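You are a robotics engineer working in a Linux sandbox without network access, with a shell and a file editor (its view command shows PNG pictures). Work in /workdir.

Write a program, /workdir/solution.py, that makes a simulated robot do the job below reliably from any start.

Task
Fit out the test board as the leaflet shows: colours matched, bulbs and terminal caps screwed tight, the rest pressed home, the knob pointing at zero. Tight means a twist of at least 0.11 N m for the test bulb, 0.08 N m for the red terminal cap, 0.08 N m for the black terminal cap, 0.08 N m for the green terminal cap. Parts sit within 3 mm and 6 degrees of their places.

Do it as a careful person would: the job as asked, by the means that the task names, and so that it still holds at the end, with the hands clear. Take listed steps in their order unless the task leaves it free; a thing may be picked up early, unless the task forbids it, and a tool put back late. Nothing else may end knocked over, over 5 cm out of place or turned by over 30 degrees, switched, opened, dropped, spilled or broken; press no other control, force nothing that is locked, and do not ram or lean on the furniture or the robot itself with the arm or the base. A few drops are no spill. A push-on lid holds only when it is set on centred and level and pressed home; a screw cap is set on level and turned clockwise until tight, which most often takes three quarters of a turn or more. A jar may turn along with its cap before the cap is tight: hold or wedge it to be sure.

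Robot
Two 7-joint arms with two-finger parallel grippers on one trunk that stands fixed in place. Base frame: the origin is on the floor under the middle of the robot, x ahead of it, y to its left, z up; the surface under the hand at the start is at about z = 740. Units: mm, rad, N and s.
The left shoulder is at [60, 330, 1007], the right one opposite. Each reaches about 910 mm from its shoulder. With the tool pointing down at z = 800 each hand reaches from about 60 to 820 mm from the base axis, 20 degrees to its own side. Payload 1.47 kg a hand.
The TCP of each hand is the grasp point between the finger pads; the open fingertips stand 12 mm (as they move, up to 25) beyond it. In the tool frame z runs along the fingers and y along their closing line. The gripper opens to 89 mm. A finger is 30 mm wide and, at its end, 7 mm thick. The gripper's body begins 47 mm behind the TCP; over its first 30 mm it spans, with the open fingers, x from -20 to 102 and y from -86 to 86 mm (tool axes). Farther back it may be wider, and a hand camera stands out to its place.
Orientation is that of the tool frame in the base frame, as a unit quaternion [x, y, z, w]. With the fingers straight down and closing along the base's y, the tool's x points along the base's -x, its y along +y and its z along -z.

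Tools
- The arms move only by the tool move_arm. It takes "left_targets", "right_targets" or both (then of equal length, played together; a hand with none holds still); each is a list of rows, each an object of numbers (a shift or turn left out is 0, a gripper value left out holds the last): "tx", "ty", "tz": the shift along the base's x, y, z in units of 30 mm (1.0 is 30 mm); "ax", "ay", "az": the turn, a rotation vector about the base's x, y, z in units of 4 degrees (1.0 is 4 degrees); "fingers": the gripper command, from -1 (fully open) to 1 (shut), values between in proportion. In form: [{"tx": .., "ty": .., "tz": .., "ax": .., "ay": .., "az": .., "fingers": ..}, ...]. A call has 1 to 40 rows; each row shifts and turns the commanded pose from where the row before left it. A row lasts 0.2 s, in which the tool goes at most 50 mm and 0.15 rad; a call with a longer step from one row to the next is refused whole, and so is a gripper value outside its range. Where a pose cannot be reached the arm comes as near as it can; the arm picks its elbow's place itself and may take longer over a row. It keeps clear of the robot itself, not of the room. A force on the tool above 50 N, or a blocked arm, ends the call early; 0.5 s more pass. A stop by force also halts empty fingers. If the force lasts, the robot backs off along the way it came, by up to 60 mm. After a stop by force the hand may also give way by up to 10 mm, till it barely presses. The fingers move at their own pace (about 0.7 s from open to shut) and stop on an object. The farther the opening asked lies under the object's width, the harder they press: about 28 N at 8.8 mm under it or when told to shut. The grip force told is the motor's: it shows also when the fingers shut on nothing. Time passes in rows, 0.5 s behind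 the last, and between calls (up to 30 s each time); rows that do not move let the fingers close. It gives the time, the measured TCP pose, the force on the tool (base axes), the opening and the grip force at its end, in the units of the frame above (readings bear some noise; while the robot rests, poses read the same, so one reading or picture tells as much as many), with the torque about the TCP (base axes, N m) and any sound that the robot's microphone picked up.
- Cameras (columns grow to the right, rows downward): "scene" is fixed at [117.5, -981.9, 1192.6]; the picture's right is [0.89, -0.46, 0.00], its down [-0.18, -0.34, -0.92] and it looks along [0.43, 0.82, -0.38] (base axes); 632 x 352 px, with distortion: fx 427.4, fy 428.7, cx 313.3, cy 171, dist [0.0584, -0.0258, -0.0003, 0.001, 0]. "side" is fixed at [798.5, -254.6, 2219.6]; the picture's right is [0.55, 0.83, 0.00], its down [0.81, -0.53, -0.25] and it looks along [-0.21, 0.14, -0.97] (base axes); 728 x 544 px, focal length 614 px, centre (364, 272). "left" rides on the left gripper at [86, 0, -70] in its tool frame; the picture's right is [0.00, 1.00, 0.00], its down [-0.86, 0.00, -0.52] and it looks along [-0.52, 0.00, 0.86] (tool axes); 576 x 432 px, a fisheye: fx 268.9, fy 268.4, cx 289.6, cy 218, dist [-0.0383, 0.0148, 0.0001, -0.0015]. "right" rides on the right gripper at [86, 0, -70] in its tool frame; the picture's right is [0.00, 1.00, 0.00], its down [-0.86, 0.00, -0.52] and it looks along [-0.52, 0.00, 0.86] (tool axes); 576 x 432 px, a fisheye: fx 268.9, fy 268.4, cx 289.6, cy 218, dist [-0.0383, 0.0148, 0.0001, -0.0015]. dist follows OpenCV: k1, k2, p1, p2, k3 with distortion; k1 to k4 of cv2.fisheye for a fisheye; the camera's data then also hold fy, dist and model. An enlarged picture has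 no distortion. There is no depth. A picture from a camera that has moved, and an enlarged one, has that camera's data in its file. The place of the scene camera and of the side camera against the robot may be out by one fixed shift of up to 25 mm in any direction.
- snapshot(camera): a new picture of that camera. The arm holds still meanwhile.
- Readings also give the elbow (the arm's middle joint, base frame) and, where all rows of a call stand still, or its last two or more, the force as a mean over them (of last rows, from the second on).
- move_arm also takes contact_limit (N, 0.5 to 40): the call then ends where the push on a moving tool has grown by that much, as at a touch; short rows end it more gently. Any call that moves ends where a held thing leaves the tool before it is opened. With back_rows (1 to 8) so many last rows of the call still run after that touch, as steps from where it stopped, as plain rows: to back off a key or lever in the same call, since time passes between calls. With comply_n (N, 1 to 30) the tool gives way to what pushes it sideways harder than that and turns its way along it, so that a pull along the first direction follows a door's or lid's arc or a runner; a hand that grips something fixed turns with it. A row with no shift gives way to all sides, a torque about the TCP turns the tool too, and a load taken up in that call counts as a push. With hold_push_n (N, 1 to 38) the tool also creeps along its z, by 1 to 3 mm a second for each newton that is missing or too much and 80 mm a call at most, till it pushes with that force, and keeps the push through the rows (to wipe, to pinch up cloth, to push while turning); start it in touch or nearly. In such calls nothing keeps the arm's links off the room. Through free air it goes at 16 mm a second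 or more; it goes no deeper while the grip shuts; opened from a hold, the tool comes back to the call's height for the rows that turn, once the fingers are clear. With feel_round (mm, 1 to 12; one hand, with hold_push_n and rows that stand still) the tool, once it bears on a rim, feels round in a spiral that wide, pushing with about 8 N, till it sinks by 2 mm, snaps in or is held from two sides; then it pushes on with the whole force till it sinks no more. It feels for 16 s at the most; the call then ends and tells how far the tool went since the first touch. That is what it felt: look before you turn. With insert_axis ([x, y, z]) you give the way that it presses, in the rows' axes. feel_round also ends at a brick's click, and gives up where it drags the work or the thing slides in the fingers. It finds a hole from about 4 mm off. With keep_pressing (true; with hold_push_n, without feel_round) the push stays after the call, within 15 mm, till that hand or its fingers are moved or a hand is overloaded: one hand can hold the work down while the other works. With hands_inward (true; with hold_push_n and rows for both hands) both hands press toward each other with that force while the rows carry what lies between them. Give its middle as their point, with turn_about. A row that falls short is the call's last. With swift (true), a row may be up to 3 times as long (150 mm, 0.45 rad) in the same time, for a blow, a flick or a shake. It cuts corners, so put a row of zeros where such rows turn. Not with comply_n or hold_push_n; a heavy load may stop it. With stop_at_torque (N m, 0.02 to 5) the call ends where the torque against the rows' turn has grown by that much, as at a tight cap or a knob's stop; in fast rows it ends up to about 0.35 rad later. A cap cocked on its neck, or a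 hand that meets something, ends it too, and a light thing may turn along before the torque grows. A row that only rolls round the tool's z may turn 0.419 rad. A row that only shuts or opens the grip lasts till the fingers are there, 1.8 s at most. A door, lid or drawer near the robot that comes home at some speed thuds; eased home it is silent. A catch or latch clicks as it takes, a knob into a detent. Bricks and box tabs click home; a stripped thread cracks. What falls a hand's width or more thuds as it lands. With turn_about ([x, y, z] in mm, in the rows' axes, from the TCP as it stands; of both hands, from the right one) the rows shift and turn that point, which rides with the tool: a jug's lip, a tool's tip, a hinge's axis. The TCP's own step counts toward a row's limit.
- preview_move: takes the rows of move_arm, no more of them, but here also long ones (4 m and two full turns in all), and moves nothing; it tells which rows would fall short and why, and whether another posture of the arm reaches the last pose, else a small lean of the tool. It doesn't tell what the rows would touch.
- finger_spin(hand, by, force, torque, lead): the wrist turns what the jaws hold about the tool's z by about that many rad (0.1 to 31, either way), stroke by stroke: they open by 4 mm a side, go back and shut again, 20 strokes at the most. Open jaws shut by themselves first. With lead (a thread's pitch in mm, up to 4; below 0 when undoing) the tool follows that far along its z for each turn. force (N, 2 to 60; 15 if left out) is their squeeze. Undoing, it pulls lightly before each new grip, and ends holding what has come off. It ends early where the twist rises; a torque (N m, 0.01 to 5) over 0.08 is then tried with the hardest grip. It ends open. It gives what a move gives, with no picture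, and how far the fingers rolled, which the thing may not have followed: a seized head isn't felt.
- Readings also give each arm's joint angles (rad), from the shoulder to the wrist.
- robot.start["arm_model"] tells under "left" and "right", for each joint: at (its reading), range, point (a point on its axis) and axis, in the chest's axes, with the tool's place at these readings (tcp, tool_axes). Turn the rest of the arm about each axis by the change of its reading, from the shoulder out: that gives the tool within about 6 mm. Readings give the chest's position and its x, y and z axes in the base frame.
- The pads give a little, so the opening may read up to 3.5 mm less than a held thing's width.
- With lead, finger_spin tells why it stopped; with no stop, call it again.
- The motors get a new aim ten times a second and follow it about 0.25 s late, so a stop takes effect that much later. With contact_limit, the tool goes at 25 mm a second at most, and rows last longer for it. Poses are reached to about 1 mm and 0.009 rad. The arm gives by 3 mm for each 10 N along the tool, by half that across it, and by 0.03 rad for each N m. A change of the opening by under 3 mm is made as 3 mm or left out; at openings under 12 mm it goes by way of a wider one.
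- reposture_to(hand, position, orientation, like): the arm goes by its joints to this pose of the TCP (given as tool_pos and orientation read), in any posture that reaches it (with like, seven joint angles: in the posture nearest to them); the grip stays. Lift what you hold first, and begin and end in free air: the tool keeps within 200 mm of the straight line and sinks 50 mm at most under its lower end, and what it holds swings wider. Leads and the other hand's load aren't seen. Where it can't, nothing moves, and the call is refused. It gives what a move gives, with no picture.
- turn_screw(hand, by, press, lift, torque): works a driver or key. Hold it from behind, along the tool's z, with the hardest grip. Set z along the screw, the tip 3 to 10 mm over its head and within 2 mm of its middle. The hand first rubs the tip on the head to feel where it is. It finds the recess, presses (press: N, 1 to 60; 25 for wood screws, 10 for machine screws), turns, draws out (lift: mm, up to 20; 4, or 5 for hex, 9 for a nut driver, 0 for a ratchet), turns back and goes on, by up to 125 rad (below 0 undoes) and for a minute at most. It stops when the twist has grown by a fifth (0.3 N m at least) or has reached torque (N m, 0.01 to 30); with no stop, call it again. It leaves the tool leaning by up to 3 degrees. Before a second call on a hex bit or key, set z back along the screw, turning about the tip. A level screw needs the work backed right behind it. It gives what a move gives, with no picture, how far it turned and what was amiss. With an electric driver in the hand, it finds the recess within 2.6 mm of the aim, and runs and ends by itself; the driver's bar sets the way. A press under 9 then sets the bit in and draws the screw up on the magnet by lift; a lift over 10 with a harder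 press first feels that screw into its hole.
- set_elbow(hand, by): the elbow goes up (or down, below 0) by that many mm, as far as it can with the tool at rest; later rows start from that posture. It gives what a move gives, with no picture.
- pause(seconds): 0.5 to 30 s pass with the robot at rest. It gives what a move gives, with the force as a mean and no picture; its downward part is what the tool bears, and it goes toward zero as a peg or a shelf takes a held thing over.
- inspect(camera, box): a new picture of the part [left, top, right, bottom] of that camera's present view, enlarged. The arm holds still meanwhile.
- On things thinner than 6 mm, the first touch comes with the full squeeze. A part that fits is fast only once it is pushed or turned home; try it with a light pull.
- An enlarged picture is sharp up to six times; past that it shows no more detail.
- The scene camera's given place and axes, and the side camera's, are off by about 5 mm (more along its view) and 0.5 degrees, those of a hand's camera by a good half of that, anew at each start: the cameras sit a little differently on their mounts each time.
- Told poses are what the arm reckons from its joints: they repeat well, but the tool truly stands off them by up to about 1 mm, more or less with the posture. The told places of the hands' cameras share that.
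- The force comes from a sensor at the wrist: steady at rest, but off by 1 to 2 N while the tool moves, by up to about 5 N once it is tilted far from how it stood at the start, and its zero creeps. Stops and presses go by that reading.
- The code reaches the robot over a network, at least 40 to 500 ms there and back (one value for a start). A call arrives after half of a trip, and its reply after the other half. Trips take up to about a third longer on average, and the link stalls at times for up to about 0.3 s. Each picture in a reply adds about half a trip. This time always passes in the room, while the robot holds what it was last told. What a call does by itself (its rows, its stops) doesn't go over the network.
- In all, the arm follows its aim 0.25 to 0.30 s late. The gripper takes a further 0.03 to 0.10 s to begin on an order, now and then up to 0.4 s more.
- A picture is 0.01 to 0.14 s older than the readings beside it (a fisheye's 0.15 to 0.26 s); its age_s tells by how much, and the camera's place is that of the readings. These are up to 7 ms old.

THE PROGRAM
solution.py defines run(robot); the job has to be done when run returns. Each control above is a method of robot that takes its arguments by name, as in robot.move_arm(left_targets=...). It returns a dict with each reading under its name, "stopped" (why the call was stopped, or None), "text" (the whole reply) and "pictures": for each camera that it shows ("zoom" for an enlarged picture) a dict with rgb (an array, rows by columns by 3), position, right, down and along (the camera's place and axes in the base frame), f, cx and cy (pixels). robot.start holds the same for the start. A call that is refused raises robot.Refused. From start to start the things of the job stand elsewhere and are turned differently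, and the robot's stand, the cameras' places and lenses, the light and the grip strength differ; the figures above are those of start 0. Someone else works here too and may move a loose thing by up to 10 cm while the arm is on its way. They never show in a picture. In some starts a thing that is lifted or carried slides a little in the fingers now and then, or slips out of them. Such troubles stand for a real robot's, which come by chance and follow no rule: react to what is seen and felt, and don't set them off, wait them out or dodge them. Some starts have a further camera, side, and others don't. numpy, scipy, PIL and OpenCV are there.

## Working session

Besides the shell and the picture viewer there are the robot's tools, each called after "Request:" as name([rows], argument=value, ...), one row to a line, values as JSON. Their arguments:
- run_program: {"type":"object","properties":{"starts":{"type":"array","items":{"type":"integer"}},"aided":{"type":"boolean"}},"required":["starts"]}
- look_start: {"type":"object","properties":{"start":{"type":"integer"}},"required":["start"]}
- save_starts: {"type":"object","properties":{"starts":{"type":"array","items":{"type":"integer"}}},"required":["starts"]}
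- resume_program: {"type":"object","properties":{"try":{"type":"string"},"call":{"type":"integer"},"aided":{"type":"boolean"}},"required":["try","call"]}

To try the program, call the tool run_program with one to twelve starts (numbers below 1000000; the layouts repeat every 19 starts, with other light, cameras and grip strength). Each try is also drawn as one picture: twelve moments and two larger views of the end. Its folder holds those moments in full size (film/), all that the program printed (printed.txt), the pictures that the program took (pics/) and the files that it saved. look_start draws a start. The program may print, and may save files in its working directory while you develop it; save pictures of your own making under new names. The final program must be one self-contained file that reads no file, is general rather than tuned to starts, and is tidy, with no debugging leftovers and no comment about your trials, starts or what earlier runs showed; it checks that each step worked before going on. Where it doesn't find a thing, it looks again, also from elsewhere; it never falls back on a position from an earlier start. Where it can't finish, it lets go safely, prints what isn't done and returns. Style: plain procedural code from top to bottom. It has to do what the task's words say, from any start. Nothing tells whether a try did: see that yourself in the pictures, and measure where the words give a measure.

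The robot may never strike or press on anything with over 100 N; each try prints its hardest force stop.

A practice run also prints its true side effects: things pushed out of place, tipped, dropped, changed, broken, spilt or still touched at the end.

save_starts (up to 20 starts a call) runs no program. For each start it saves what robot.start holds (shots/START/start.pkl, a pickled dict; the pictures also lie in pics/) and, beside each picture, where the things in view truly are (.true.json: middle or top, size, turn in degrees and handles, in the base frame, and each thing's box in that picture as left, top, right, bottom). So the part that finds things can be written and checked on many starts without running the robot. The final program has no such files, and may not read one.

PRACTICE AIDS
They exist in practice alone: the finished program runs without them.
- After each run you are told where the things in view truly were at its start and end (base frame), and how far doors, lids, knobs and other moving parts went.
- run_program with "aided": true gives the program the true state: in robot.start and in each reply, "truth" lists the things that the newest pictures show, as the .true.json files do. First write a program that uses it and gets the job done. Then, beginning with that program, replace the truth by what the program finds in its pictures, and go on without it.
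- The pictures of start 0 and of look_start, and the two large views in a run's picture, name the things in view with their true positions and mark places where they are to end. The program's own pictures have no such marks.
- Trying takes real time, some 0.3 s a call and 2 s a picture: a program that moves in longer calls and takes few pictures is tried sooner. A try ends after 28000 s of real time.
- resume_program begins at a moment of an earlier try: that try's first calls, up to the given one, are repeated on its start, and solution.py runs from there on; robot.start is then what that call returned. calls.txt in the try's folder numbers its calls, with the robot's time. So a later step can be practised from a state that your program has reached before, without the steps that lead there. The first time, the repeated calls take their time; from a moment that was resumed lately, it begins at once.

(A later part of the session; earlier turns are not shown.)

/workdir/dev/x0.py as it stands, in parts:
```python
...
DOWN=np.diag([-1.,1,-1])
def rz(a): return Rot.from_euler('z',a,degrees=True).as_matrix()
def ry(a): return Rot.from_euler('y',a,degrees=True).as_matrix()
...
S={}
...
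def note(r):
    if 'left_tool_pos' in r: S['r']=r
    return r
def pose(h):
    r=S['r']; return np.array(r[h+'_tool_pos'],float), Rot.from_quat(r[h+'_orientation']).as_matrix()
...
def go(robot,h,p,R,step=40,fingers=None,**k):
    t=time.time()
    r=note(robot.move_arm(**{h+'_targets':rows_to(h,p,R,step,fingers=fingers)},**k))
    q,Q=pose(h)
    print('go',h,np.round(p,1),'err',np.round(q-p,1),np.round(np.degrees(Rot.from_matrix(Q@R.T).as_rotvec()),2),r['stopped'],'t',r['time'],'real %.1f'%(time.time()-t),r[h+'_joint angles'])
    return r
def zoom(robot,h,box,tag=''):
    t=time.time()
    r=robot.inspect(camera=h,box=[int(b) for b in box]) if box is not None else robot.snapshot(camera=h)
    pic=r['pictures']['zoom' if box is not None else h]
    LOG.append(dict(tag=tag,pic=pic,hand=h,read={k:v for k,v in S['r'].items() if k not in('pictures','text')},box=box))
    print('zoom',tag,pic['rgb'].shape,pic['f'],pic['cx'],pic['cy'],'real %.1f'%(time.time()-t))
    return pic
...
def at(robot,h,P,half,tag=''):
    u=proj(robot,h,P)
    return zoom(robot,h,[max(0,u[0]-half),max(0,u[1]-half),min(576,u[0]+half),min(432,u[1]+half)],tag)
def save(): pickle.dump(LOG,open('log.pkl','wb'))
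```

Request:
run_program(starts=[0])

```text
start 0: the program ran to its end; ended at 32 s after 22 calls; force stops 0; side effects: none; picture: runs/004_start0/film.png
truly, at the start (base frame, mm): test bulb middle [682.0, 314.0, 759.0], turned 134.0 degrees; test bulb middle [727.0, 92.0, 759.0], turned 22.0 degrees; fuse carrier middle [353.0, -230.0, 752.0], turned 28.0 degrees; fuse carrier middle [809.0, -402.0, 752.0], turned -63.0 degrees; black capacitor middle [352.0, 219.0, 752.0], turned 66.0 degrees; shorting link middle [377.0, -90.0, 746.0], turned 131.0 degrees; yellow capacitor middle [750.0, 236.0, 753.0], turned -98.0 degrees; shorting link middle [383.0, 406.0, 746.0], turned 158.0 degrees; blue capacitor middle [312.0, 41.0, 755.0], turned 123.0 degrees; shorting link middle [584.0, 431.0, 746.0], turned 65.0 degrees; red capacitor middle [533.0, 172.0, 756.0], turned 55.0 degrees; shorting link middle [512.0, 399.0, 746.0], turned 169.0 degrees; regulator knob middle [403.0, -356.0, 749.0], turned -16.0 degrees; orange lens middle [678.0, -295.0, 748.0], turned -98.0 degrees; green lens middle [505.0, -600.0, 748.0], turned -159.0 degrees; red terminal cap middle [533.0, -312.0, 749.0], turned 167.0 degrees
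truly, at the end (base frame, mm): test bulb middle [682.0, 314.0, 759.0], turned 134.0 degrees; test bulb middle [727.0, 92.0, 759.0], turned 22.0 degrees; fuse carrier middle [353.0, -230.0, 752.0], turned 28.0 degrees; fuse carrier middle [809.0, -402.0, 752.0], turned -63.0 degrees; black capacitor middle [352.0, 219.0, 752.0], turned 66.0 degrees; shorting link middle [377.0, -90.0, 746.0], turned 131.0 degrees; yellow capacitor middle [750.0, 236.0, 753.0], turned -98.0 degrees; shorting link middle [383.0, 406.0, 746.0], turned 158.0 degrees; blue capacitor middle [312.0, 41.0, 755.0], turned 123.0 degrees; shorting link middle [584.0, 431.0, 746.0], turned 65.0 degrees; red capacitor middle [533.0, 172.0, 756.0], turned 55.0 degrees; shorting link middle [512.0, 399.0, 746.0], turned 169.0 degrees; regulator knob middle [403.0, -356.0, 749.0], turned -16.0 degrees; orange lens middle [678.0, -295.0, 748.0], turned -98.0 degrees; green lens middle [505.0, -600.0, 748.0], turned -159.0 degrees; red terminal cap middle [533.0, -312.0, 749.0], turned 167.0 degrees
/workdir/runs/004_start0 1798917099.8727658
go left [ 400  350 1050] err [ 0.1 -0.6 -0.1] [-0.11  0.    0.  ] None t 2.2 real 1.2 [0.653, -0.572, -0.545, 2.241, -0.286, 1.412, -2.913]
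go right [ 560  -70 1000] err [ 0.6 -0.5 -0.2] [0. 0. 0.] None t 4.2 real 1.0 [1.269, 0.485, -1.018, 1.543, 0.419, 1.349, -2.934]
zoom board (432, 576, 3) 268.9 289.6 218.0 real 1.0
[559.9, -70.4, 999.6] [0.0, 1.0, 0.001, 0.001] 6.2
[559.9, -70.5, 999.6] [0.0, 1.0, 0.001, 0.001] 7.4
[560.0, -70.5, 999.6] [0.0, 1.0, 0.001, 0.001] 8.7
go right [ 560  -70 1000] err [ 0.1 -0.1  0.1] [-0.11  0.    0.  ] None t 9.9 real 0.7 [1.269, 0.485, -1.016, 1.541, 0.417, 1.351, -2.93]
zoom board (576, 576, 3) 318.9 286.7 460.6 real 1.1
go right [600  30 900] err [0.2 0.3 0.7] [-0.11  0.   -0.11] None t 13.4 real 1.4 [1.094, 0.853, -0.84, 1.227, 0.618, 1.316, -2.855]
zoom b (576, 576, 3) 602.5 289.9 753.3 real 1.2
zoom b (576, 576, 3) 702.4 289.9 526.2 real 1.0
go right [600 -70 900] err [-0.2 -0.2 -0.7] [0.   0.11 0.11] None t 17.4 real 1.3 [1.115, 0.684, -0.897, 1.543, 0.56, 1.19, -3.028]
zoom b (576, 576, 3) 602.5 286.4 753.3 real 0.9
zoom b (576, 576, 3) 704.1 289.9 523.0 real 1.0
go right [ 600 -170  900] err [-0.3  0.3  0.9] [0.   0.11 0.  ] None t 20.8 real 1.1 [0.845, 0.45, -0.653, 1.744, 0.309, 1.054, -3.058]
zoom b (576, 576, 3) 602.5 289.9 752.0 real 0.9
zoom b (576, 576, 3) 704.1 289.9 523.0 real 0.9
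go right [ 700  -70 1040] err [ 1.1 -1.4 -0.8] [ 0.22 -0.07  0.05] None t 25.1 real 1.5 [0.934, 0.536, -0.689, 1.382, 0.216, 0.92, -2.848]
zoom leaf (432, 576, 3) 268.9 289.6 218.0 real 1.1
go right [ 560  -70 1040] err [-1.   1.6 -0.5] [-0.11  0.    0.11] None t 28.4 real 1.4 [1.002, 0.36, -0.654, 1.447, 0.216, 1.408, -2.798]
go right [ 640  -70 1060] err [ 0.6 -0.4  1.1] [-0.14  0.04  0.09] None t 31.0 real 1.3 [1.112, 0.312, -0.742, 1.613, 0.037, 0.897, -2.723]
zoom leaf (432, 576, 3) 268.9 289.6 218.0 real 1.1
1798917123.1539752
```

```bash
cd /workdir; d=$(ls -d runs/* | tail -1); ls $d $d/pics; cat $d/printed.txt
```

```text
runs/004_start0:
calls.txt
film
film.png
log.pkl
pics
printed.txt
solution.py

runs/004_start0/pics:
000_left.json
000_left.png
000_right.json
000_right.png
000_scene.json
000_scene.png
000_side.json
000_side.png
003_right.json
003_right.png
009_zoom.json
009_zoom.png
012_zoom.json
012_zoom.png
013_zoom.json
013_zoom.png
015_zoom.json
015_zoom.png
016_zoom.json
016_zoom.png
019_zoom.json
019_zoom.png
020_zoom.json
020_zoom.png
023_right.json
023_right.png
027_right.json
027_right.png
/workdir/runs/004_start0 1798917099.8727658
go left [ 400  350 1050] err [ 0.1 -0.6 -0.1] [-0.11  0.    0.  ] None t 2.2 real 1.2 [0.653, -0.572, -0.545, 2.241, -0.286, 1.412, -2.913]
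go right [ 560  -70 1000] err [ 0.6 -0.5 -0.2] [0. 0. 0.] None t 4.2 real 1.0 [1.269, 0.485, -1.018, 1.543, 0.419, 1.349, -2.934]
zoom board (432, 576, 3) 268.9 289.6 218.0 real 1.0
[559.9, -70.4, 999.6] [0.0, 1.0, 0.001, 0.001] 6.2
[559.9, -70.5, 999.6] [0.0, 1.0, 0.001, 0.001] 7.4
[560.0, -70.5, 999.6] [0.0, 1.0, 0.001, 0.001] 8.7
go right [ 560  -70 1000] err [ 0.1 -0.1  0.1] [-0.11  0.    0.  ] None t 9.9 real 0.7 [1.269, 0.485, -1.016, 1.541, 0.417, 1.351, -2.93]
zoom board (576, 576, 3) 318.9 286.7 460.6 real 1.1
go right [600  30 900] err [0.2 0.3 0.7] [-0.11  0.   -0.11] None t 13.4 real 1.4 [1.094, 0.853, -0.84, 1.227, 0.618, 1.316, -2.855]
zoom b (576, 576, 3) 602.5 289.9 753.3 real 1.2
zoom b (576, 576, 3) 702.4 289.9 526.2 real 1.0
go right [600 -70 900] err [-0.2 -0.2 -0.7] [0.   0.11 0.11] None t 17.4 real 1.3 [1.115, 0.684, -0.897, 1.543, 0.56, 1.19, -3.028]
zoom b (576, 576, 3) 602.5 286.4 753.3 real 0.9
zoom b (576, 576, 3) 704.1 289.9 523.0 real 1.0
go right [ 600 -170  900] err [-0.3  0.3  0.9] [0.   0.11 0.  ] None t 20.8 real 1.1 [0.845, 0.45, -0.653, 1.744, 0.309, 1.054, -3.058]
zoom b (576, 576, 3) 602.5 289.9 752.0 real 0.9
zoom b (576, 576, 3) 704.1 289.9 523.0 real 0.9
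go right [ 700  -70 1040] err [ 1.1 -1.4 -0.8] [ 0.22 -0.07  0.05] None t 25.1 real 1.5 [0.934, 0.536, -0.689, 1.382, 0.216, 0.92, -2.848]
zoom leaf (432, 576, 3) 268.9 289.6 218.0 real 1.1
go right [ 560  -70 1040] err [-1.   1.6 -0.5] [-0.11  0.    0.11] None t 28.4 real 1.4 [1.002, 0.36, -0.654, 1.447, 0.216, 1.408, -2.798]
go right [ 640  -70 1060] err [ 0.6 -0.4  1.1] [-0.14  0.04  0.09] None t 31.0 real 1.3 [1.112, 0.312, -0.742, 1.613, 0.037, 0.897, -2.723]
zoom leaf (432, 576, 3) 268.9 289.6 218.0 real 1.1
1798917123.1539752
```

View /workdir/runs/004_start0/pics/009_zoom.png

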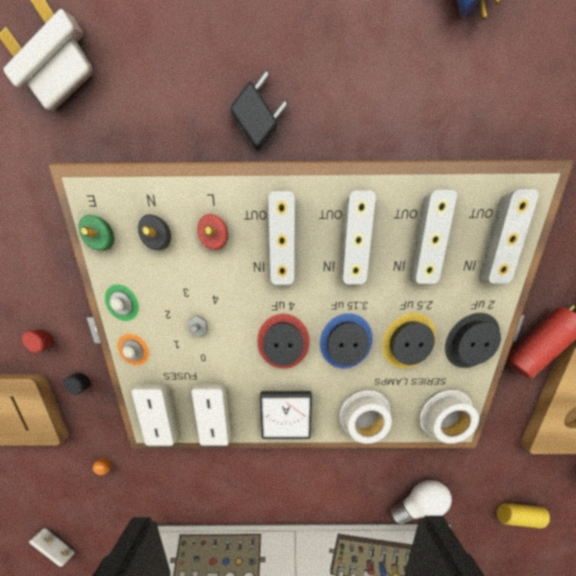

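```bash
cd /workdir; python3 -c "
import cv2,numpy as np
d='runs/004_start0/pics/'
f=lambda n: cv2.imread(d+'%03d_zoom.png'%n)
cv2.imwrite('pics/a.png',np.vstack([np.hstack([f(19),f(15),f(12)]),np.hstack([f(20),f(16),f(13)])]))
"
```

```text
(no output)
```

View /workdir/pics/a.png

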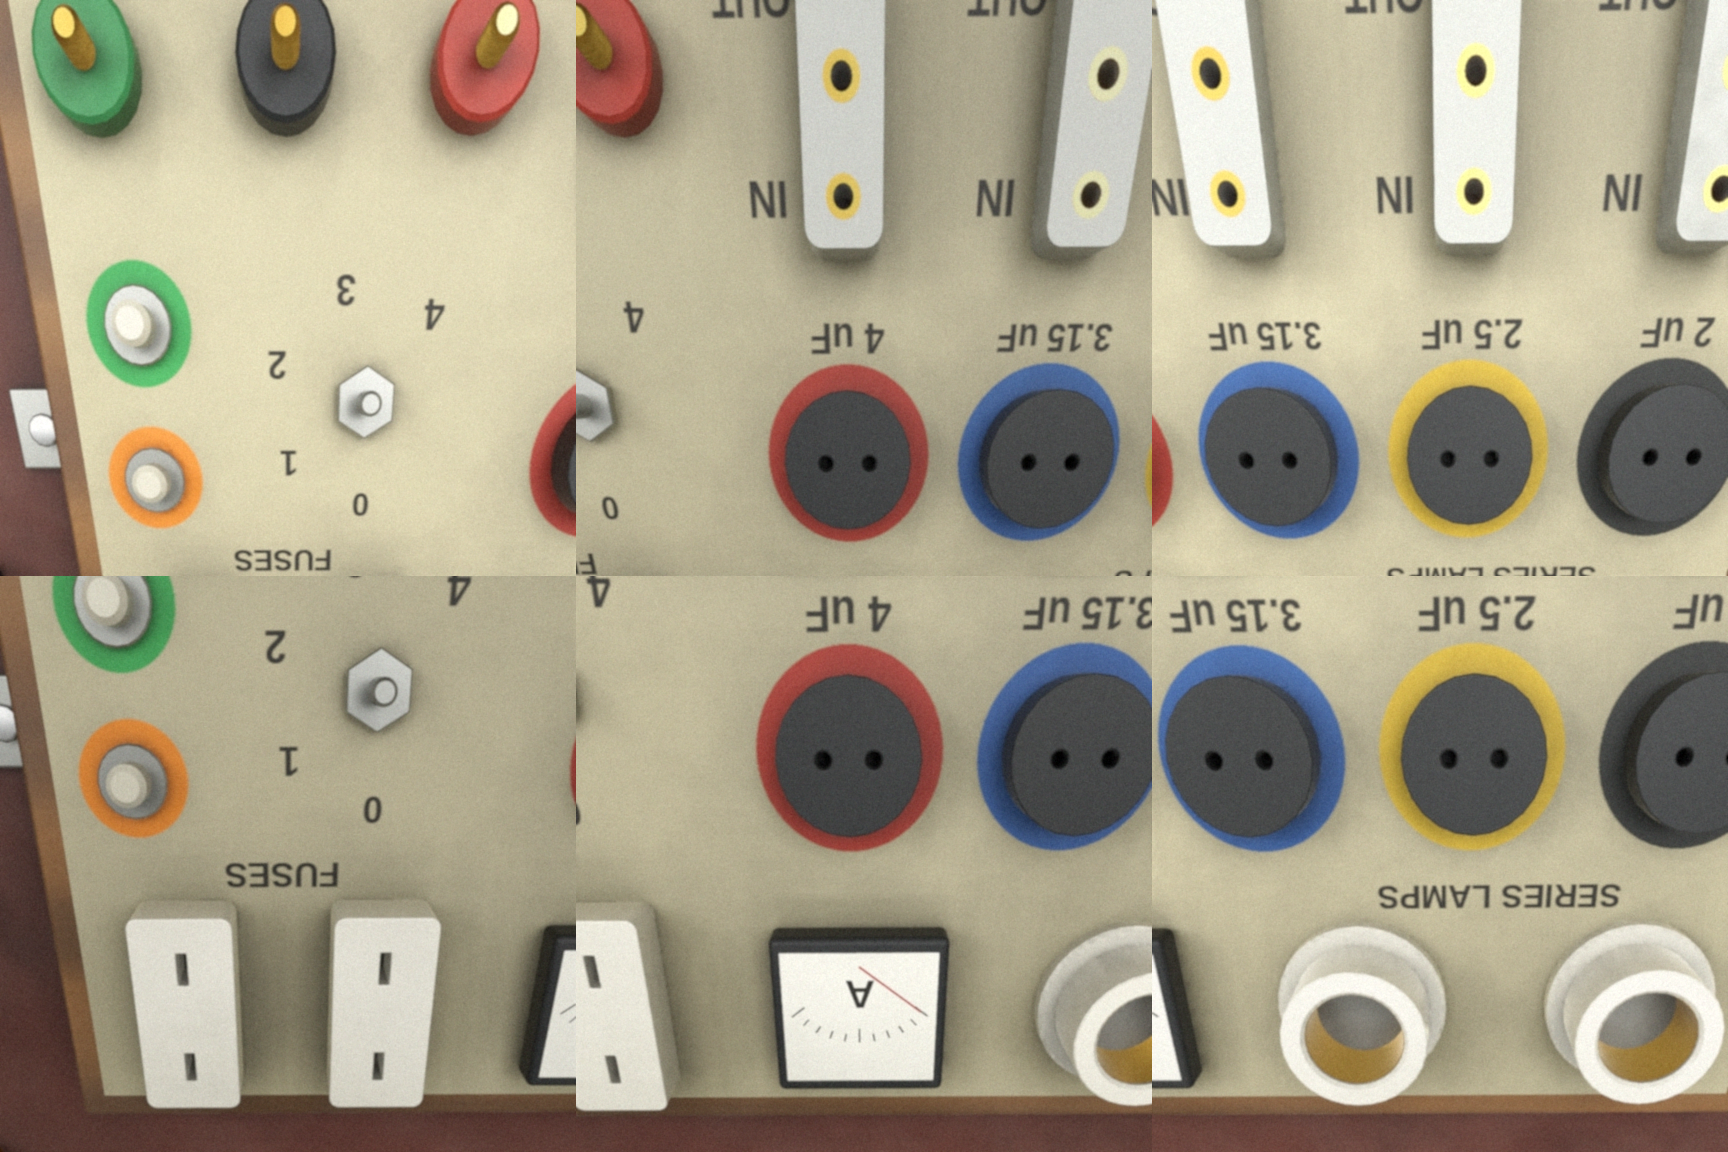

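View /workdir/runs/004_start0/pics/027_right.png

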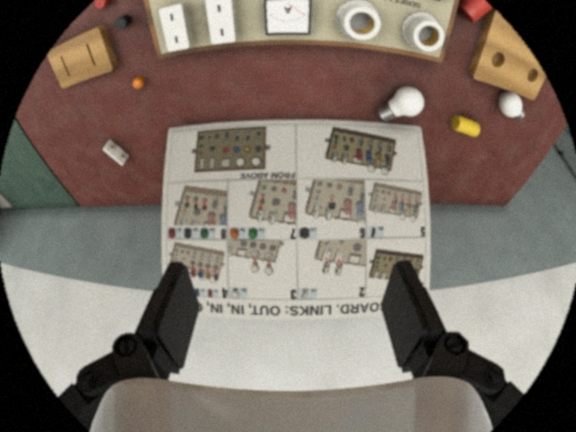

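```bash
cd /workdir && cat dev/x0.py > solution.py; cat >> solution.py <<'E'
def run(robot):
    note(robot.start)
    go(robot,'left',[400,350,1050],DOWN)
    R=ry(-25)@DOWN
    go(robot,'right',[700,-70,1060],R)
    for b in ([140,30,300,170],[290,30,450,170],[140,130,300,270],[290,130,450,270]):
        zoom(robot,'right',b,'leaf')
    go(robot,'right',[600,-70,1000],DOWN)
    for nm,P in (('fuse',[353,-230,752]),('link',[377,-90,746]),('knob',[403,-356,749]),('rcap',[533,-312,749]),('olens',[678,-295,748])):
        P=np.array(P,float)
        go(robot,'right',[P[0]+86,P[1],860],DOWN); at(robot,'right',P,70 if nm=='fuse' else 48,nm)
        go(robot,'right',[P[0]-30,P[1],860],DOWN); at(robot,'right',P,70 if nm=='fuse' else 48,nm)
    go(robot,'right',[500,-330,1000],DOWN)
    for nm,P in (('black',[352,219,752]),('red',[533,172,756]),('bulb',[682,314,759])):
        P=np.array(P,float)
        go(robot,'left',[P[0]+60,P[1],880],DOWN); at(robot,'left',P,70,nm)
        go(robot,'left',[P[0]-30,P[1],880],DOWN); at(robot,'left',P,70,nm)
    save()
E
```

```text
(no output)
```

Request:
run_program(starts=[0])

```text
start 0: the program ran to its end; ended at 62 s after 40 calls; force stops 0; side effects: none; picture: runs/005_start0/film.png
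truly, at the start (base frame, mm): test bulb middle [682.0, 314.0, 759.0], turned 134.0 degrees; test bulb middle [727.0, 92.0, 759.0], turned 22.0 degrees; fuse carrier middle [353.0, -230.0, 752.0], turned 28.0 degrees; fuse carrier middle [809.0, -402.0, 752.0], turned -63.0 degrees; black capacitor middle [352.0, 219.0, 752.0], turned 66.0 degrees; shorting link middle [377.0, -90.0, 746.0], turned 131.0 degrees; yellow capacitor middle [750.0, 236.0, 753.0], turned -98.0 degrees; shorting link middle [383.0, 406.0, 746.0], turned 158.0 degrees; blue capacitor middle [312.0, 41.0, 755.0], turned 123.0 degrees; shorting link middle [584.0, 431.0, 746.0], turned 65.0 degrees; red capacitor middle [533.0, 172.0, 756.0], turned 55.0 degrees; shorting link middle [512.0, 399.0, 746.0], turned 169.0 degrees; regulator knob middle [403.0, -356.0, 749.0], turned -16.0 degrees; orange lens middle [678.0, -295.0, 748.0], turned -98.0 degrees; green lens middle [505.0, -600.0, 748.0], turned -159.0 degrees; red terminal cap middle [533.0, -312.0, 749.0], turned 167.0 degrees
truly, at the end (base frame, mm): test bulb middle [682.0, 314.0, 759.0], turned 134.0 degrees; test bulb middle [727.0, 92.0, 759.0], turned 22.0 degrees; fuse carrier middle [353.0, -230.0, 752.0], turned 28.0 degrees; fuse carrier middle [809.0, -402.0, 752.0], turned -63.0 degrees; black capacitor middle [352.0, 219.0, 752.0], turned 66.0 degrees; shorting link middle [377.0, -90.0, 746.0], turned 131.0 degrees; yellow capacitor middle [750.0, 236.0, 753.0], turned -98.0 degrees; shorting link middle [383.0, 406.0, 746.0], turned 158.0 degrees; blue capacitor middle [312.0, 41.0, 755.0], turned 123.0 degrees; shorting link middle [584.0, 431.0, 746.0], turned 65.0 degrees; red capacitor middle [533.0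, 172.0, 756.0], turned 55.0 degrees; shorting link middle [512.0, 399.0, 746.0], turned 169.0 degrees; regulator knob middle [403.0, -356.0, 749.0], turned -16.0 degrees; orange lens middle [678.0, -295.0, 748.0], turned -98.0 degrees; green lens middle [505.0, -600.0, 748.0], turned -159.0 degrees; red terminal cap middle [533.0, -312.0, 749.0], turned 167.0 degrees
55]
zoom link (576, 576, 3) 1570.1 297.6 257.0 real 1.1
go right [ 489. -356.  860.] err [ 1.3 -0.7 -0.3] [0.11 0.34 0.  ] None t 23.7 real 1.3 [1.621, -0.387, -1.644, 2.313, -0.513, 0.873, -2.82]
zoom knob (576, 576, 3) 1084.4 286.0 987.6 real 1.3
go right [ 373. -356.  860.] err [ 0.1 -0.2 -0.1] [-0.11 -0.57 -0.11] None t 26.1 real 0.9 [0.946, -0.693, -1.047, 2.698, -0.737, 0.972, -2.655]
zoom knob (576, 576, 3) 1570.1 285.1 250.8 real 1.0
go right [ 619. -312.  860.] err [-0.5 -0.6 -0.1] [ 0.    0.57 -0.11] None t 29.3 real 1.2 [2.334, -0.684, -2.117, 1.772, -0.656, 1.084, -2.69]
zoom rcap (576, 576, 3) 1100.9 285.6 979.7 real 1.3
go right [ 503. -312.  860.] err [-0.5 -0.1 -0.2] [-0.34 -0.23 -0.23] None t 31.9 real 1.0 [1.815, -0.37, -1.731, 2.279, -0.497, 0.862, -2.728]
zoom rcap (576, 576, 3) 1568.0 285.5 245.0 real 1.1
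go right [ 764. -295.  860.] err [ 0.9 -0.8  0.5] [0.23 0.23 0.34] None t 35.8 real 1.7 [2.911, -1.168, -2.325, 0.709, -0.737, 1.464, -2.88]
zoom olens (576, 576, 3) 1084.4 286.0 987.6 real 1.3
go right [ 648. -295.  860.] err [-1.4 -0.1 -0.6] [ 0.23 -0.34 -0.11] None t 38.2 real 1.0 [2.4, -0.803, -2.084, 1.644, -0.754, 1.148, -2.628]
zoom olens (576, 576, 3) 1570.1 291.4 244.6 real 1.0
go right [ 500 -330 1000] err [2.  1.4 0.2] [-0.11  0.46 -0.11] None t 42.0 real 1.5 [1.449, -0.452, -1.251, 2.04, -0.447, 1.292, -2.775]
go left [412. 219. 880.] err [-0.3  0.2  0.3] [0.23 0.23 0.11] None t 44.2 real 1.3 [0.805, -0.239, -0.494, 2.529, -0.155, 0.833, -2.714]
zoom black (576, 576, 3) 841.4 294.3 699.0 real 1.1
go left [322. 219. 880.] err [0.9 0.3 0.3] [ 0.   -0.46  0.11] None t 46.6 real 0.9 [0.75, -0.572, -0.365, 2.796, -0.253, 0.895, -2.539]
zoom black (576, 576, 3) 1045.3 290.4 313.8 real 0.9
go left [593. 172. 880.] err [-0.5 -0.7  0.3] [0.   0.11 0.  ] None t 50.6 real 1.6 [0.738, 0.419, -0.511, 1.806, 0.243, 0.979, -3.014]
zoom red (576, 576, 3) 842.7 286.2 699.2 real 0.9
go left [503. 172. 880.] err [ 0.7  0.3 -0.3] [0.   0.11 0.  ] None t 53.7 real 1.2 [0.846, 0.131, -0.515, 2.169, 0.086, 0.862, -2.862]
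zoom red (576, 576, 3) 1048.2 290.4 296.4 real 1.4
go left [742. 314. 880.] err [-0.6 -1.1  0.2] [-0.23  0.   -0.23] None t 57.9 real 1.8 [-0.077, 0.866, 0.187, 1.023, -0.145, 1.264, -3.058]
zoom bulb (576, 576, 3) 845.1 282.0 696.2 real 2.1
go left [652. 314. 880.] err [ 0.5 -0.4  0.4] [-0.23  0.   -0.23] None t 61.0 real 1.2 [-0.155, 0.501, 0.223, 1.63, -0.12, 1.025, -3.044]
zoom bulb (576, 576, 3) 1047.2 286.0 287.8 real 1.4
```

```bash
cd /workdir; cat > dev/mont.py <<'E'
import sys,pickle,cv2,numpy as np,glob,os
def last(): return sorted(glob.glob('/workdir/runs/*'))[-1]
def mont(ims,cols,out,size=None):
    ims=[np.ascontiguousarray(i) for i in ims]
    if size: ims=[cv2.resize(i,(size,int(size*i.shape[0]/i.shape[1])),interpolation=cv2.INTER_AREA) for i in ims]
    h=max(i.shape[0] for i in ims); w=max(i.shape[1] for i in ims)
    rows=(len(ims)+cols-1)//cols
    M=np.zeros((h*rows,w*cols,3),np.uint8)
    for k,i in enumerate(ims): M[k//cols*h:k//cols*h+i.shape[0],k%cols*w:k%cols*w+i.shape[1]]=i if i.ndim==3 else i[...,None]
    cv2.imwrite(out,M[:,:,::-1])
E
python3 -c "
import sys; sys.path.insert(0,'dev')
from mont import *
L=pickle.load(open(last()+'/log.pkl','rb'))
mont([l['pic']['rgb'][::-1,::-1] for l in [L[3],L[2],L[1],L[0]]],2,'pics/a.png')
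mont([l['pic']['rgb'] for l in L[4:]],4,'pics/b.png',400)
"; tail -5 $(ls -d runs/* | tail -1)/printed.txt
```

```text
zoom red (576, 576, 3) 1048.2 290.4 296.4 real 1.4
go left [742. 314. 880.] err [-0.6 -1.1  0.2] [-0.23  0.   -0.23] None t 57.9 real 1.8 [-0.077, 0.866, 0.187, 1.023, -0.145, 1.264, -3.058]
zoom bulb (576, 576, 3) 845.1 282.0 696.2 real 2.1
go left [652. 314. 880.] err [ 0.5 -0.4  0.4] [-0.23  0.   -0.23] None t 61.0 real 1.2 [-0.155, 0.501, 0.223, 1.63, -0.12, 1.025, -3.044]
zoom bulb (576, 576, 3) 1047.2 286.0 287.8 real 1.4
```

View /workdir/pics/a.png

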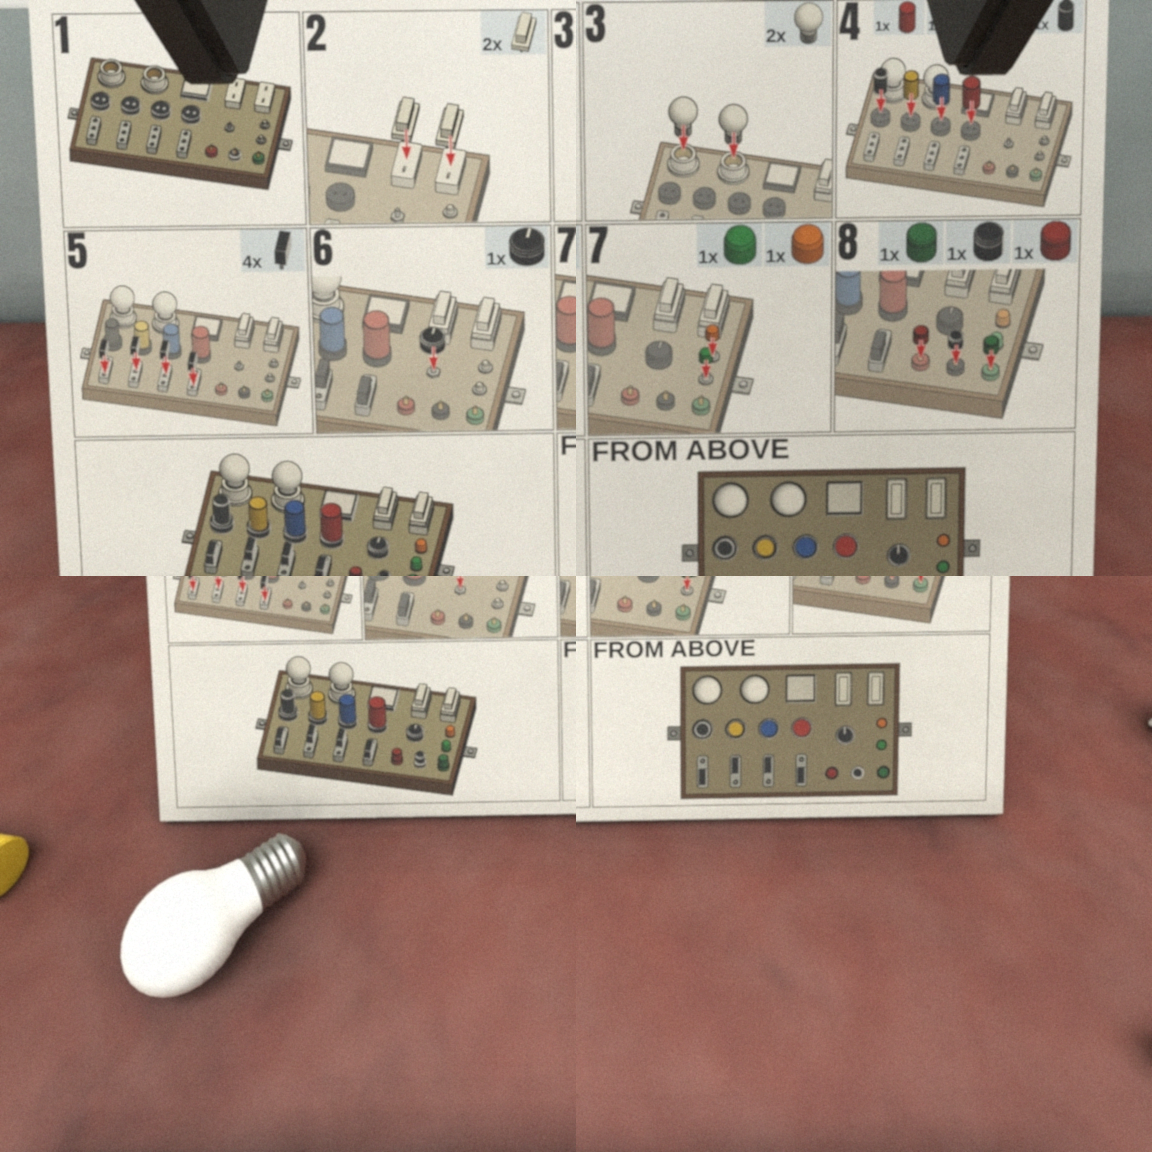

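View /workdir/pics/b.png

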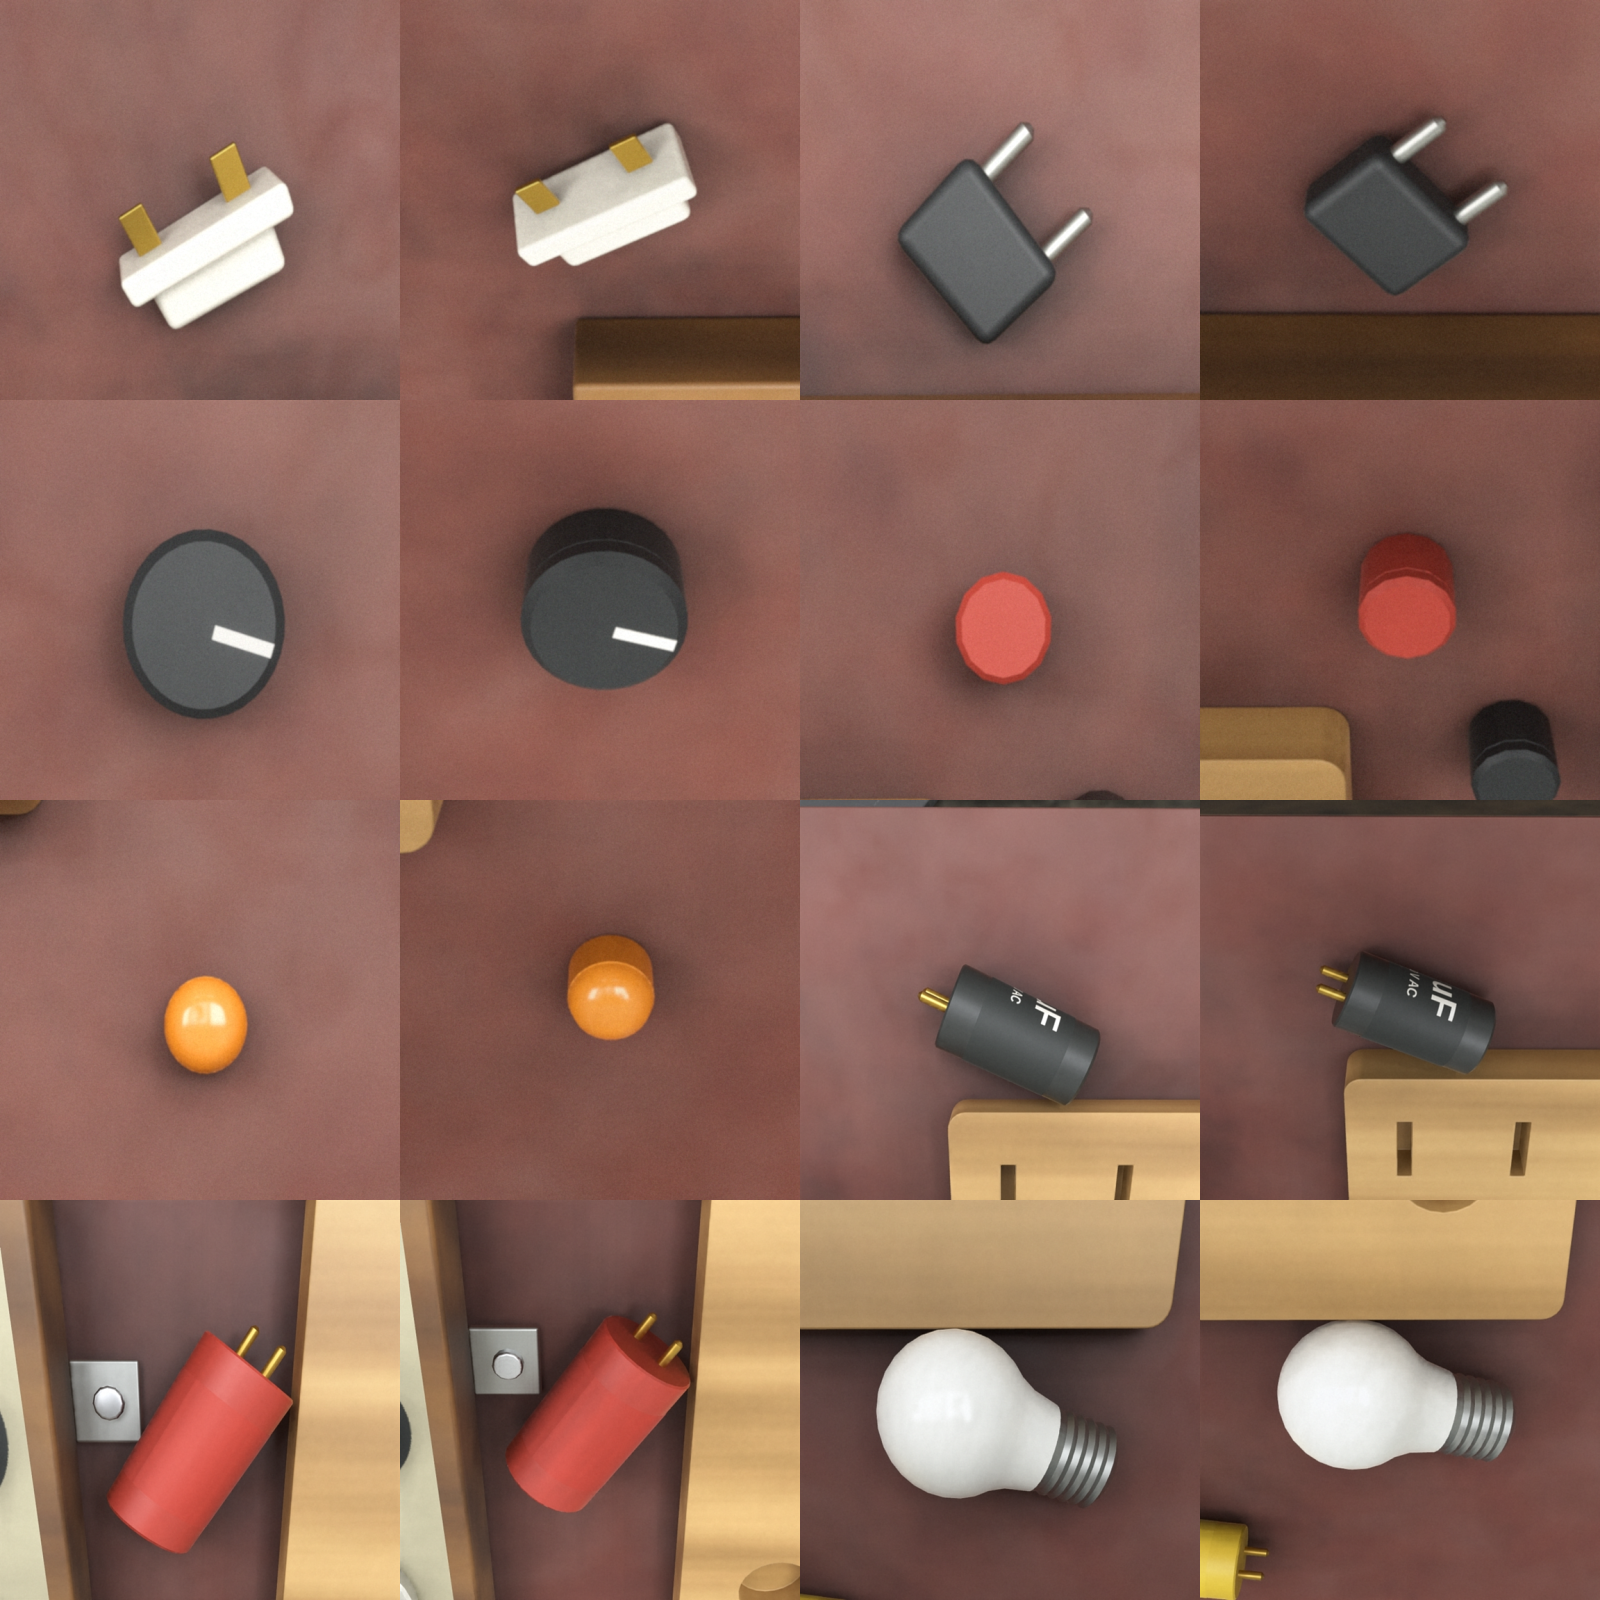

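```bash
cd /workdir
cat > dev/kin.py <<'E'
import numpy as np
from scipy.spatial.transform import Rotation as Rot
ARM={}
def axis_turn(a,t):
    c,s=np.cos(t),np.sin(t); x,y,z=a; C=1-c
    return np.array([[c+x*x*C,x*y*C-z*s,x*z*C+y*s],[y*x*C+z*s,c+y*y*C,y*z*C-x*s],[z*x*C-y*s,z*y*C+x*s,c+z*z*C]])
def load_arms(start):
    for h in ('left','right'):
        m=start['arm_model'][h]; o=np.array(start['chest position']); C=np.array(start['chest axes']).T
        ax=np.array(m['axis'])@C.T
        U,_,V=np.linalg.svd(C@np.array(m['tool_axes']).T)
        ARM[h]=dict(at=np.array(m['at']),lim=np.array(m['range']),pt=np.array(m['point'])@C.T+o,ax=ax/np.linalg.norm(ax,axis=1)[:,None],tcp=C@m['tcp']+o,R=U@V)
def fk(h,q):
    m=ARM[h]; R=np.eye(3); t=np.zeros(3); P=np.empty((7,3)); A=np.empty((7,3))
    for i in range(7):
        P[i]=R@m['pt'][i]+t; A[i]=R@m['ax'][i]
        R=R@axis_turn(m['ax'][i],q[i]-m['at'][i]); t=P[i]-R@m['pt'][i]
    return R@m['tcp']+t,R@m['R'],P,A
def ik(h,p,R,q0,rest=None,W=np.array([.5,.5,1,0,1,.3,0.]),n=60,margin=.12):
    lim=ARM[h]['lim']; q=np.array(q0,float)
    for k in range(n):
        t,T,P,A=fk(h,q)
        e=np.r_[(p-t)/300,Rot.from_matrix(R@T.T).as_rotvec()]
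        J=np.vstack([np.cross(A,t-P).T/300,A.T])
        Ji=J.T@np.linalg.inv(J@J.T+1e-3*np.eye(6))
        d=Ji@e
        if rest is not None and k<n-15: d+=(np.eye(7)-Ji@J)@(W*(rest-q))*.7
        if np.abs(d).max()<1e-4 and np.linalg.norm(e)<1e-3: break
        q=q+d*min(1,.4/np.abs(d).max())
        q[6]=(q[6]+np.pi)%(2*np.pi)-np.pi
        q=np.clip(q,lim[:,0]+margin,lim[:,1]-margin)
    return q,np.linalg.norm(e)
E
cat > /tmp/t.py <<'E'
import sys,pickle; sys.path.insert(0,'dev')
from kin import *
from x0 import rx,ry,rz,DOWN
np.set_printoptions(precision=2,suppress=True,linewidth=150)
s=pickle.load(open('shots/0/start.pkl','rb')); load_arms(s)
L=pickle.load(open('runs/005_start0/log.pkl','rb'))
for l in L[3::3]:
    h=l['hand']; p,R,P,A=fk(h,l['read'][h+'_joint angles']); print(p-l['read'][h+'_tool_pos'])
for h in ('left','right'):
    p,R,P,A=fk(h,np.zeros(7)); print(p,R,P,A,sep='\n')
rest={'left':np.array([0,0,0,1.8,0,1.2,0]),'right':np.array([0,0,0,1.8,0,1.2,0])}
for h,sg in (('left',1),('right',-1)):
  for yaw in (0,90,180,-90):
    print(h,yaw,*ik(h,np.array([540,-50,850.]),rz(yaw)@DOWN,rest[h],rest[h]))
E
python3 /tmp/t.py
```

```text
[-0.23  0.2  -0.04]
[ 0.02 -0.06  0.07]
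[-0.07  0.1  -0.03]
[-0.1   0.08 -0.69]
[0.41 0.3  0.07]
[-0.06 -0.41  0.39]
[ -41.25  329.99 1889.16]
[[-1.  0.  0.]
 [-0. -1.  0.]
 [ 0.  0.  1.]]
[[  59.77  329.92 1007.  ]
 [  59.77  329.92 1007.  ]
 [  59.75  329.93 1300.01]
 [ 112.26  330.   1299.96]
 [  34.76  329.93 1642.39]
 [  34.76  329.93 1642.39]
 [ -41.27  329.92 1739.36]]
[[ 0.  0. -1.]
 [-0.  1.  0.]
 [-0.  0. -1.]
 [-0.  1. -0.]
 [ 0. -0. -1.]
 [-0.  1. -0.]
 [-0. -0. -1.]]
[ -40.9  -330.21 1889.36]
[[-1.  0.  0.]
 [-0. -1.  0.]
 [ 0.  0.  1.]]
[[  60.03 -330.08 1007.  ]
 [  60.03 -330.08 1007.  ]
 [  60.04 -330.04 1300.04]
 [ 112.53 -330.08 1300.05]
 [  35.12 -330.04 1642.61]
 [  35.12 -330.04 1642.61]
 [ -40.86 -330.17 1739.56]]
[[ 0.  0.  1.]
 [-0.  1.  0.]
 [-0.  0.  1.]
 [-0.  1. -0.]
 [-0.  0.  1.]
 [-0.  1. -0.]
 [ 0.  0.  1.]]
left 0 [ 0.56  0.6   0.14  1.56 -0.09  0.99 -2.42] 0.00031123507442707457
left 90 [ 0.56  0.6   0.14  1.56 -0.09  0.99 -0.84] 0.00031135530034748097
left 180 [ 0.56  0.6   0.14  1.56 -0.09  0.99  0.73] 0.0003116087971237273
left -90 [ 0.56  0.6   0.14  1.56 -0.09  0.99  2.3 ] 0.00031150710964838015
right 0 [ 0.41  0.42  0.14  1.84 -0.07  0.89 -2.57] 0.00021175301412083118
right 90 [ 0.41  0.42  0.14  1.84 -0.07  0.89  2.15] 0.00021183433696162016
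right 180 [ 0.41  0.42  0.14  1.84 -0.07  0.89  0.58] 0.00021182839802136134
right -90 [ 0.41  0.42  0.14  1.84 -0.07  0.88 -0.99] 0.00021173184879570996
```

```bash
cd /workdir && cat > dev/kin.py <<'E'
import numpy as np
from scipy.spatial.transform import Rotation as Rot
SHOULDER={'left':np.array([60.,330,1007]),'right':np.array([60.,-330,1007])}
SIDE={'left':1,'right':-1}
UPPER=np.array([52.5,0,293.]); FORE=np.array([-77.5,0,342.5]); WRIST=np.array([-76.,0,247.])
LIM=np.array([[-3.05433,3.05433],[-2.02458,2.05949],[-3.05433,3.05433],[-0.05236,3.15905],[-3.05433,3.05433],[-1.65806,3.10669],[-3.05433,3.05433]])
FLIP=np.diag([-1.,-1,1])
def turn(axis,a):
    a=np.asarray(a,float); M=np.zeros(a.shape+(3,3)); i,j=(axis+1)%3,(axis+2)%3
    M[...,axis,axis]=1; M[...,i,i]=M[...,j,j]=np.cos(a); M[...,j,i]=np.sin(a); M[...,i,j]=-np.sin(a)
    return M
def fk(h,q):
    q=np.asarray(q,float); s=-SIDE[h]
    R3=turn(2,s*q[...,0])@turn(1,q[...,1])@turn(2,s*q[...,2]); R4=R3@turn(1,q[...,3])
    R6=R4@turn(2,s*q[...,4])@turn(1,q[...,5])
    E=SHOULDER[h]+R3@UPPER; W=E+R4@FORE
    return W+R6@WRIST, R6@turn(2,s*q[...,6])@FLIP, E, W
def wrap(a): return (a+np.pi)%(2*np.pi)-np.pi
def postures(h,p,R):
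    s=-SIDE[h]; q7=np.arange(-2.9,2.9,.02)
    R6=R@FLIP@turn(2,-s*q7); w=p-R6@WRIST-SHOULDER[h]
    c=((w**2).sum(1)-UPPER@UPPER-FORE@FORE)/(2*np.linalg.norm(UPPER)*np.linalg.norm(FORE))
    q4=np.arccos(np.clip(c,-1,1))+np.arctan2(UPPER[0],UPPER[2])-np.arctan2(FORE[0],FORE[2])
    w4=turn(1,-q4)@UPPER+FORE; w6=np.einsum('nji,nj->ni',R6,w); sn=-w6[:,1]/w4[:,0]
    ok=(np.abs(c)<1)&(np.abs(sn)<1)
    q7,q4,w4,w6,sn,R6=(a[ok] for a in (q7,q4,w4,w6,sn,R6)); out=[]
    for t5 in (np.arcsin(sn),wrap(np.pi-np.arcsin(sn))):
        q6=wrap(np.arctan2(w4[:,0]*np.cos(t5),w4[:,2])-np.arctan2(w6[:,0],w6[:,2]))
        R3=R6@turn(1,-q6)@turn(2,-t5)@turn(1,-q4)
        for g in (1,-1):
            t1=np.arctan2(g*R3[:,1,2],g*R3[:,0,2]); t3=np.arctan2(g*R3[:,2,1],-g*R3[:,2,0])
            out.append(np.c_[s*t1,g*np.arccos(np.clip(R3[:,2,2],-1,1)),s*t3,q4,s*t5,q6,q7])
    q=np.vstack(out)
    return q[((q>LIM[:,0]+.1)&(q<LIM[:,1]-.1)).all(1)]
def best(h,p,R,near=None):
    q=postures(h,np.array(p,float),R)
    if not len(q): return None
    cost=(q[:,2]**2*.3+q[:,4]**2*.3)-fk(h,q)[2][:,2]/150+np.maximum(np.abs(q[:,6])-2.4,0)**2*4
    if near is not None: cost+=.05*((q-near)**2).sum(1)
    return q[cost.argmin()]
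E
cat >> dev/x0.py <<'E'
def joints(h): return np.array(S['r'][h+'_joint angles'])
def rep(robot,h,p,R,q=None):
    t=time.time(); t0=S['r']['time']
    if q is None: q=best(h,p,R,joints(h))
    try: r=note(robot.reposture_to(hand=h,position=[float(v) for v in p],orientation=[float(v) for v in Rot.from_matrix(R).as_quat()],like=[float(v) for v in q]))
    except robot.Refused as e:
        print('REFUSED',h,np.round(p),np.round(q,2),e); return None
    a,Q=pose(h)
    print('rep',h,np.round(p,1),'err',np.round(a-p,1),np.round(np.degrees(Rot.from_matrix(Q@R.T).as_rotvec()),2),r['stopped'],'dt %.1f'%(r['time']-t0),'real %.1f'%(time.time()-t),np.round(q,2),np.round(joints(h)-q,2))
    return r
def grip(robot,h,w):
    f=-1 if w>=89 else 1 if w<=0 else 1-2*w/89
    r=note(robot.move_arm(**{h+'_targets':[{'fingers':f}]}))
    print('grip',h,w,r[h+'_width'],r[h+'_gripper_force'],r[h+'_ft_force'],r['stopped']); return r
def lookat(cam,target,up):
    """tool pose that puts the camera at cam with its optical axis (less 15 deg) on target"""
    a=np.array(target,float)-cam; a/=np.linalg.norm(a); y=np.cross(a,up); y/=np.linalg.norm(y); x=np.cross(y,a)
    R=np.c_[x,y,a]@ry(18)
    return cam-R@[86,0,-70],R
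E
cat dev/kin.py dev/x0.py > solution.py; cat >> solution.py <<'E'
def run(robot):
    note(robot.start)
    park={'left':np.array([350,450,1050.]),'right':np.array([350,-450,1050.])}
    C=np.array([535,-70,770.])
    for h in park: rep(robot,h,park[h],rz(180)@DOWN)
    for h in park:
        for yaw in (0,90,180,270):
            rep(robot,h,C+[0,0,200],rz(yaw*SIDE[h])@DOWN); at(robot,h,C,150,'cal')
        for d in ([0,150,230],[0,-150,230],[-150,0,230]):
            p,R=lookat(C+d,C,np.array([-1.,0,0]) if d[0]==0 else np.array([0,1.*SIDE[h],0])); rep(robot,h,p,R); at(robot,h,C,150,'cal')
        for y in (30,-70,-170):
            for x in (470,600):
                P=np.array([x,y,770.]); rep(robot,h,P+[-20,0,110],rz(180)@DOWN); at(robot,h,P,110,'near')
        rep(robot,h,park[h],rz(180)@DOWN)
    # gripper shape: right hand horizontal, left looks from above
    P=np.array([450,0,920.])
    for R in (np.c_[[0,0,-1.],[-1,0,0],[0,1,0]],np.c_[[-1.,0,0],[0,0,1],[0,1,0]]):
        rep(robot,'right',P,R)
        rep(robot,'left',P+[0,40,190],rz(90)@DOWN)
        for w in (89,45,20):
            grip(robot,'right',w); at(robot,'left',P+[0,-55,0],110,'grip%d'%w)
        rep(robot,'left',park['left'],rz(180)@DOWN)
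    save()
E
```

```text
(no output)
```

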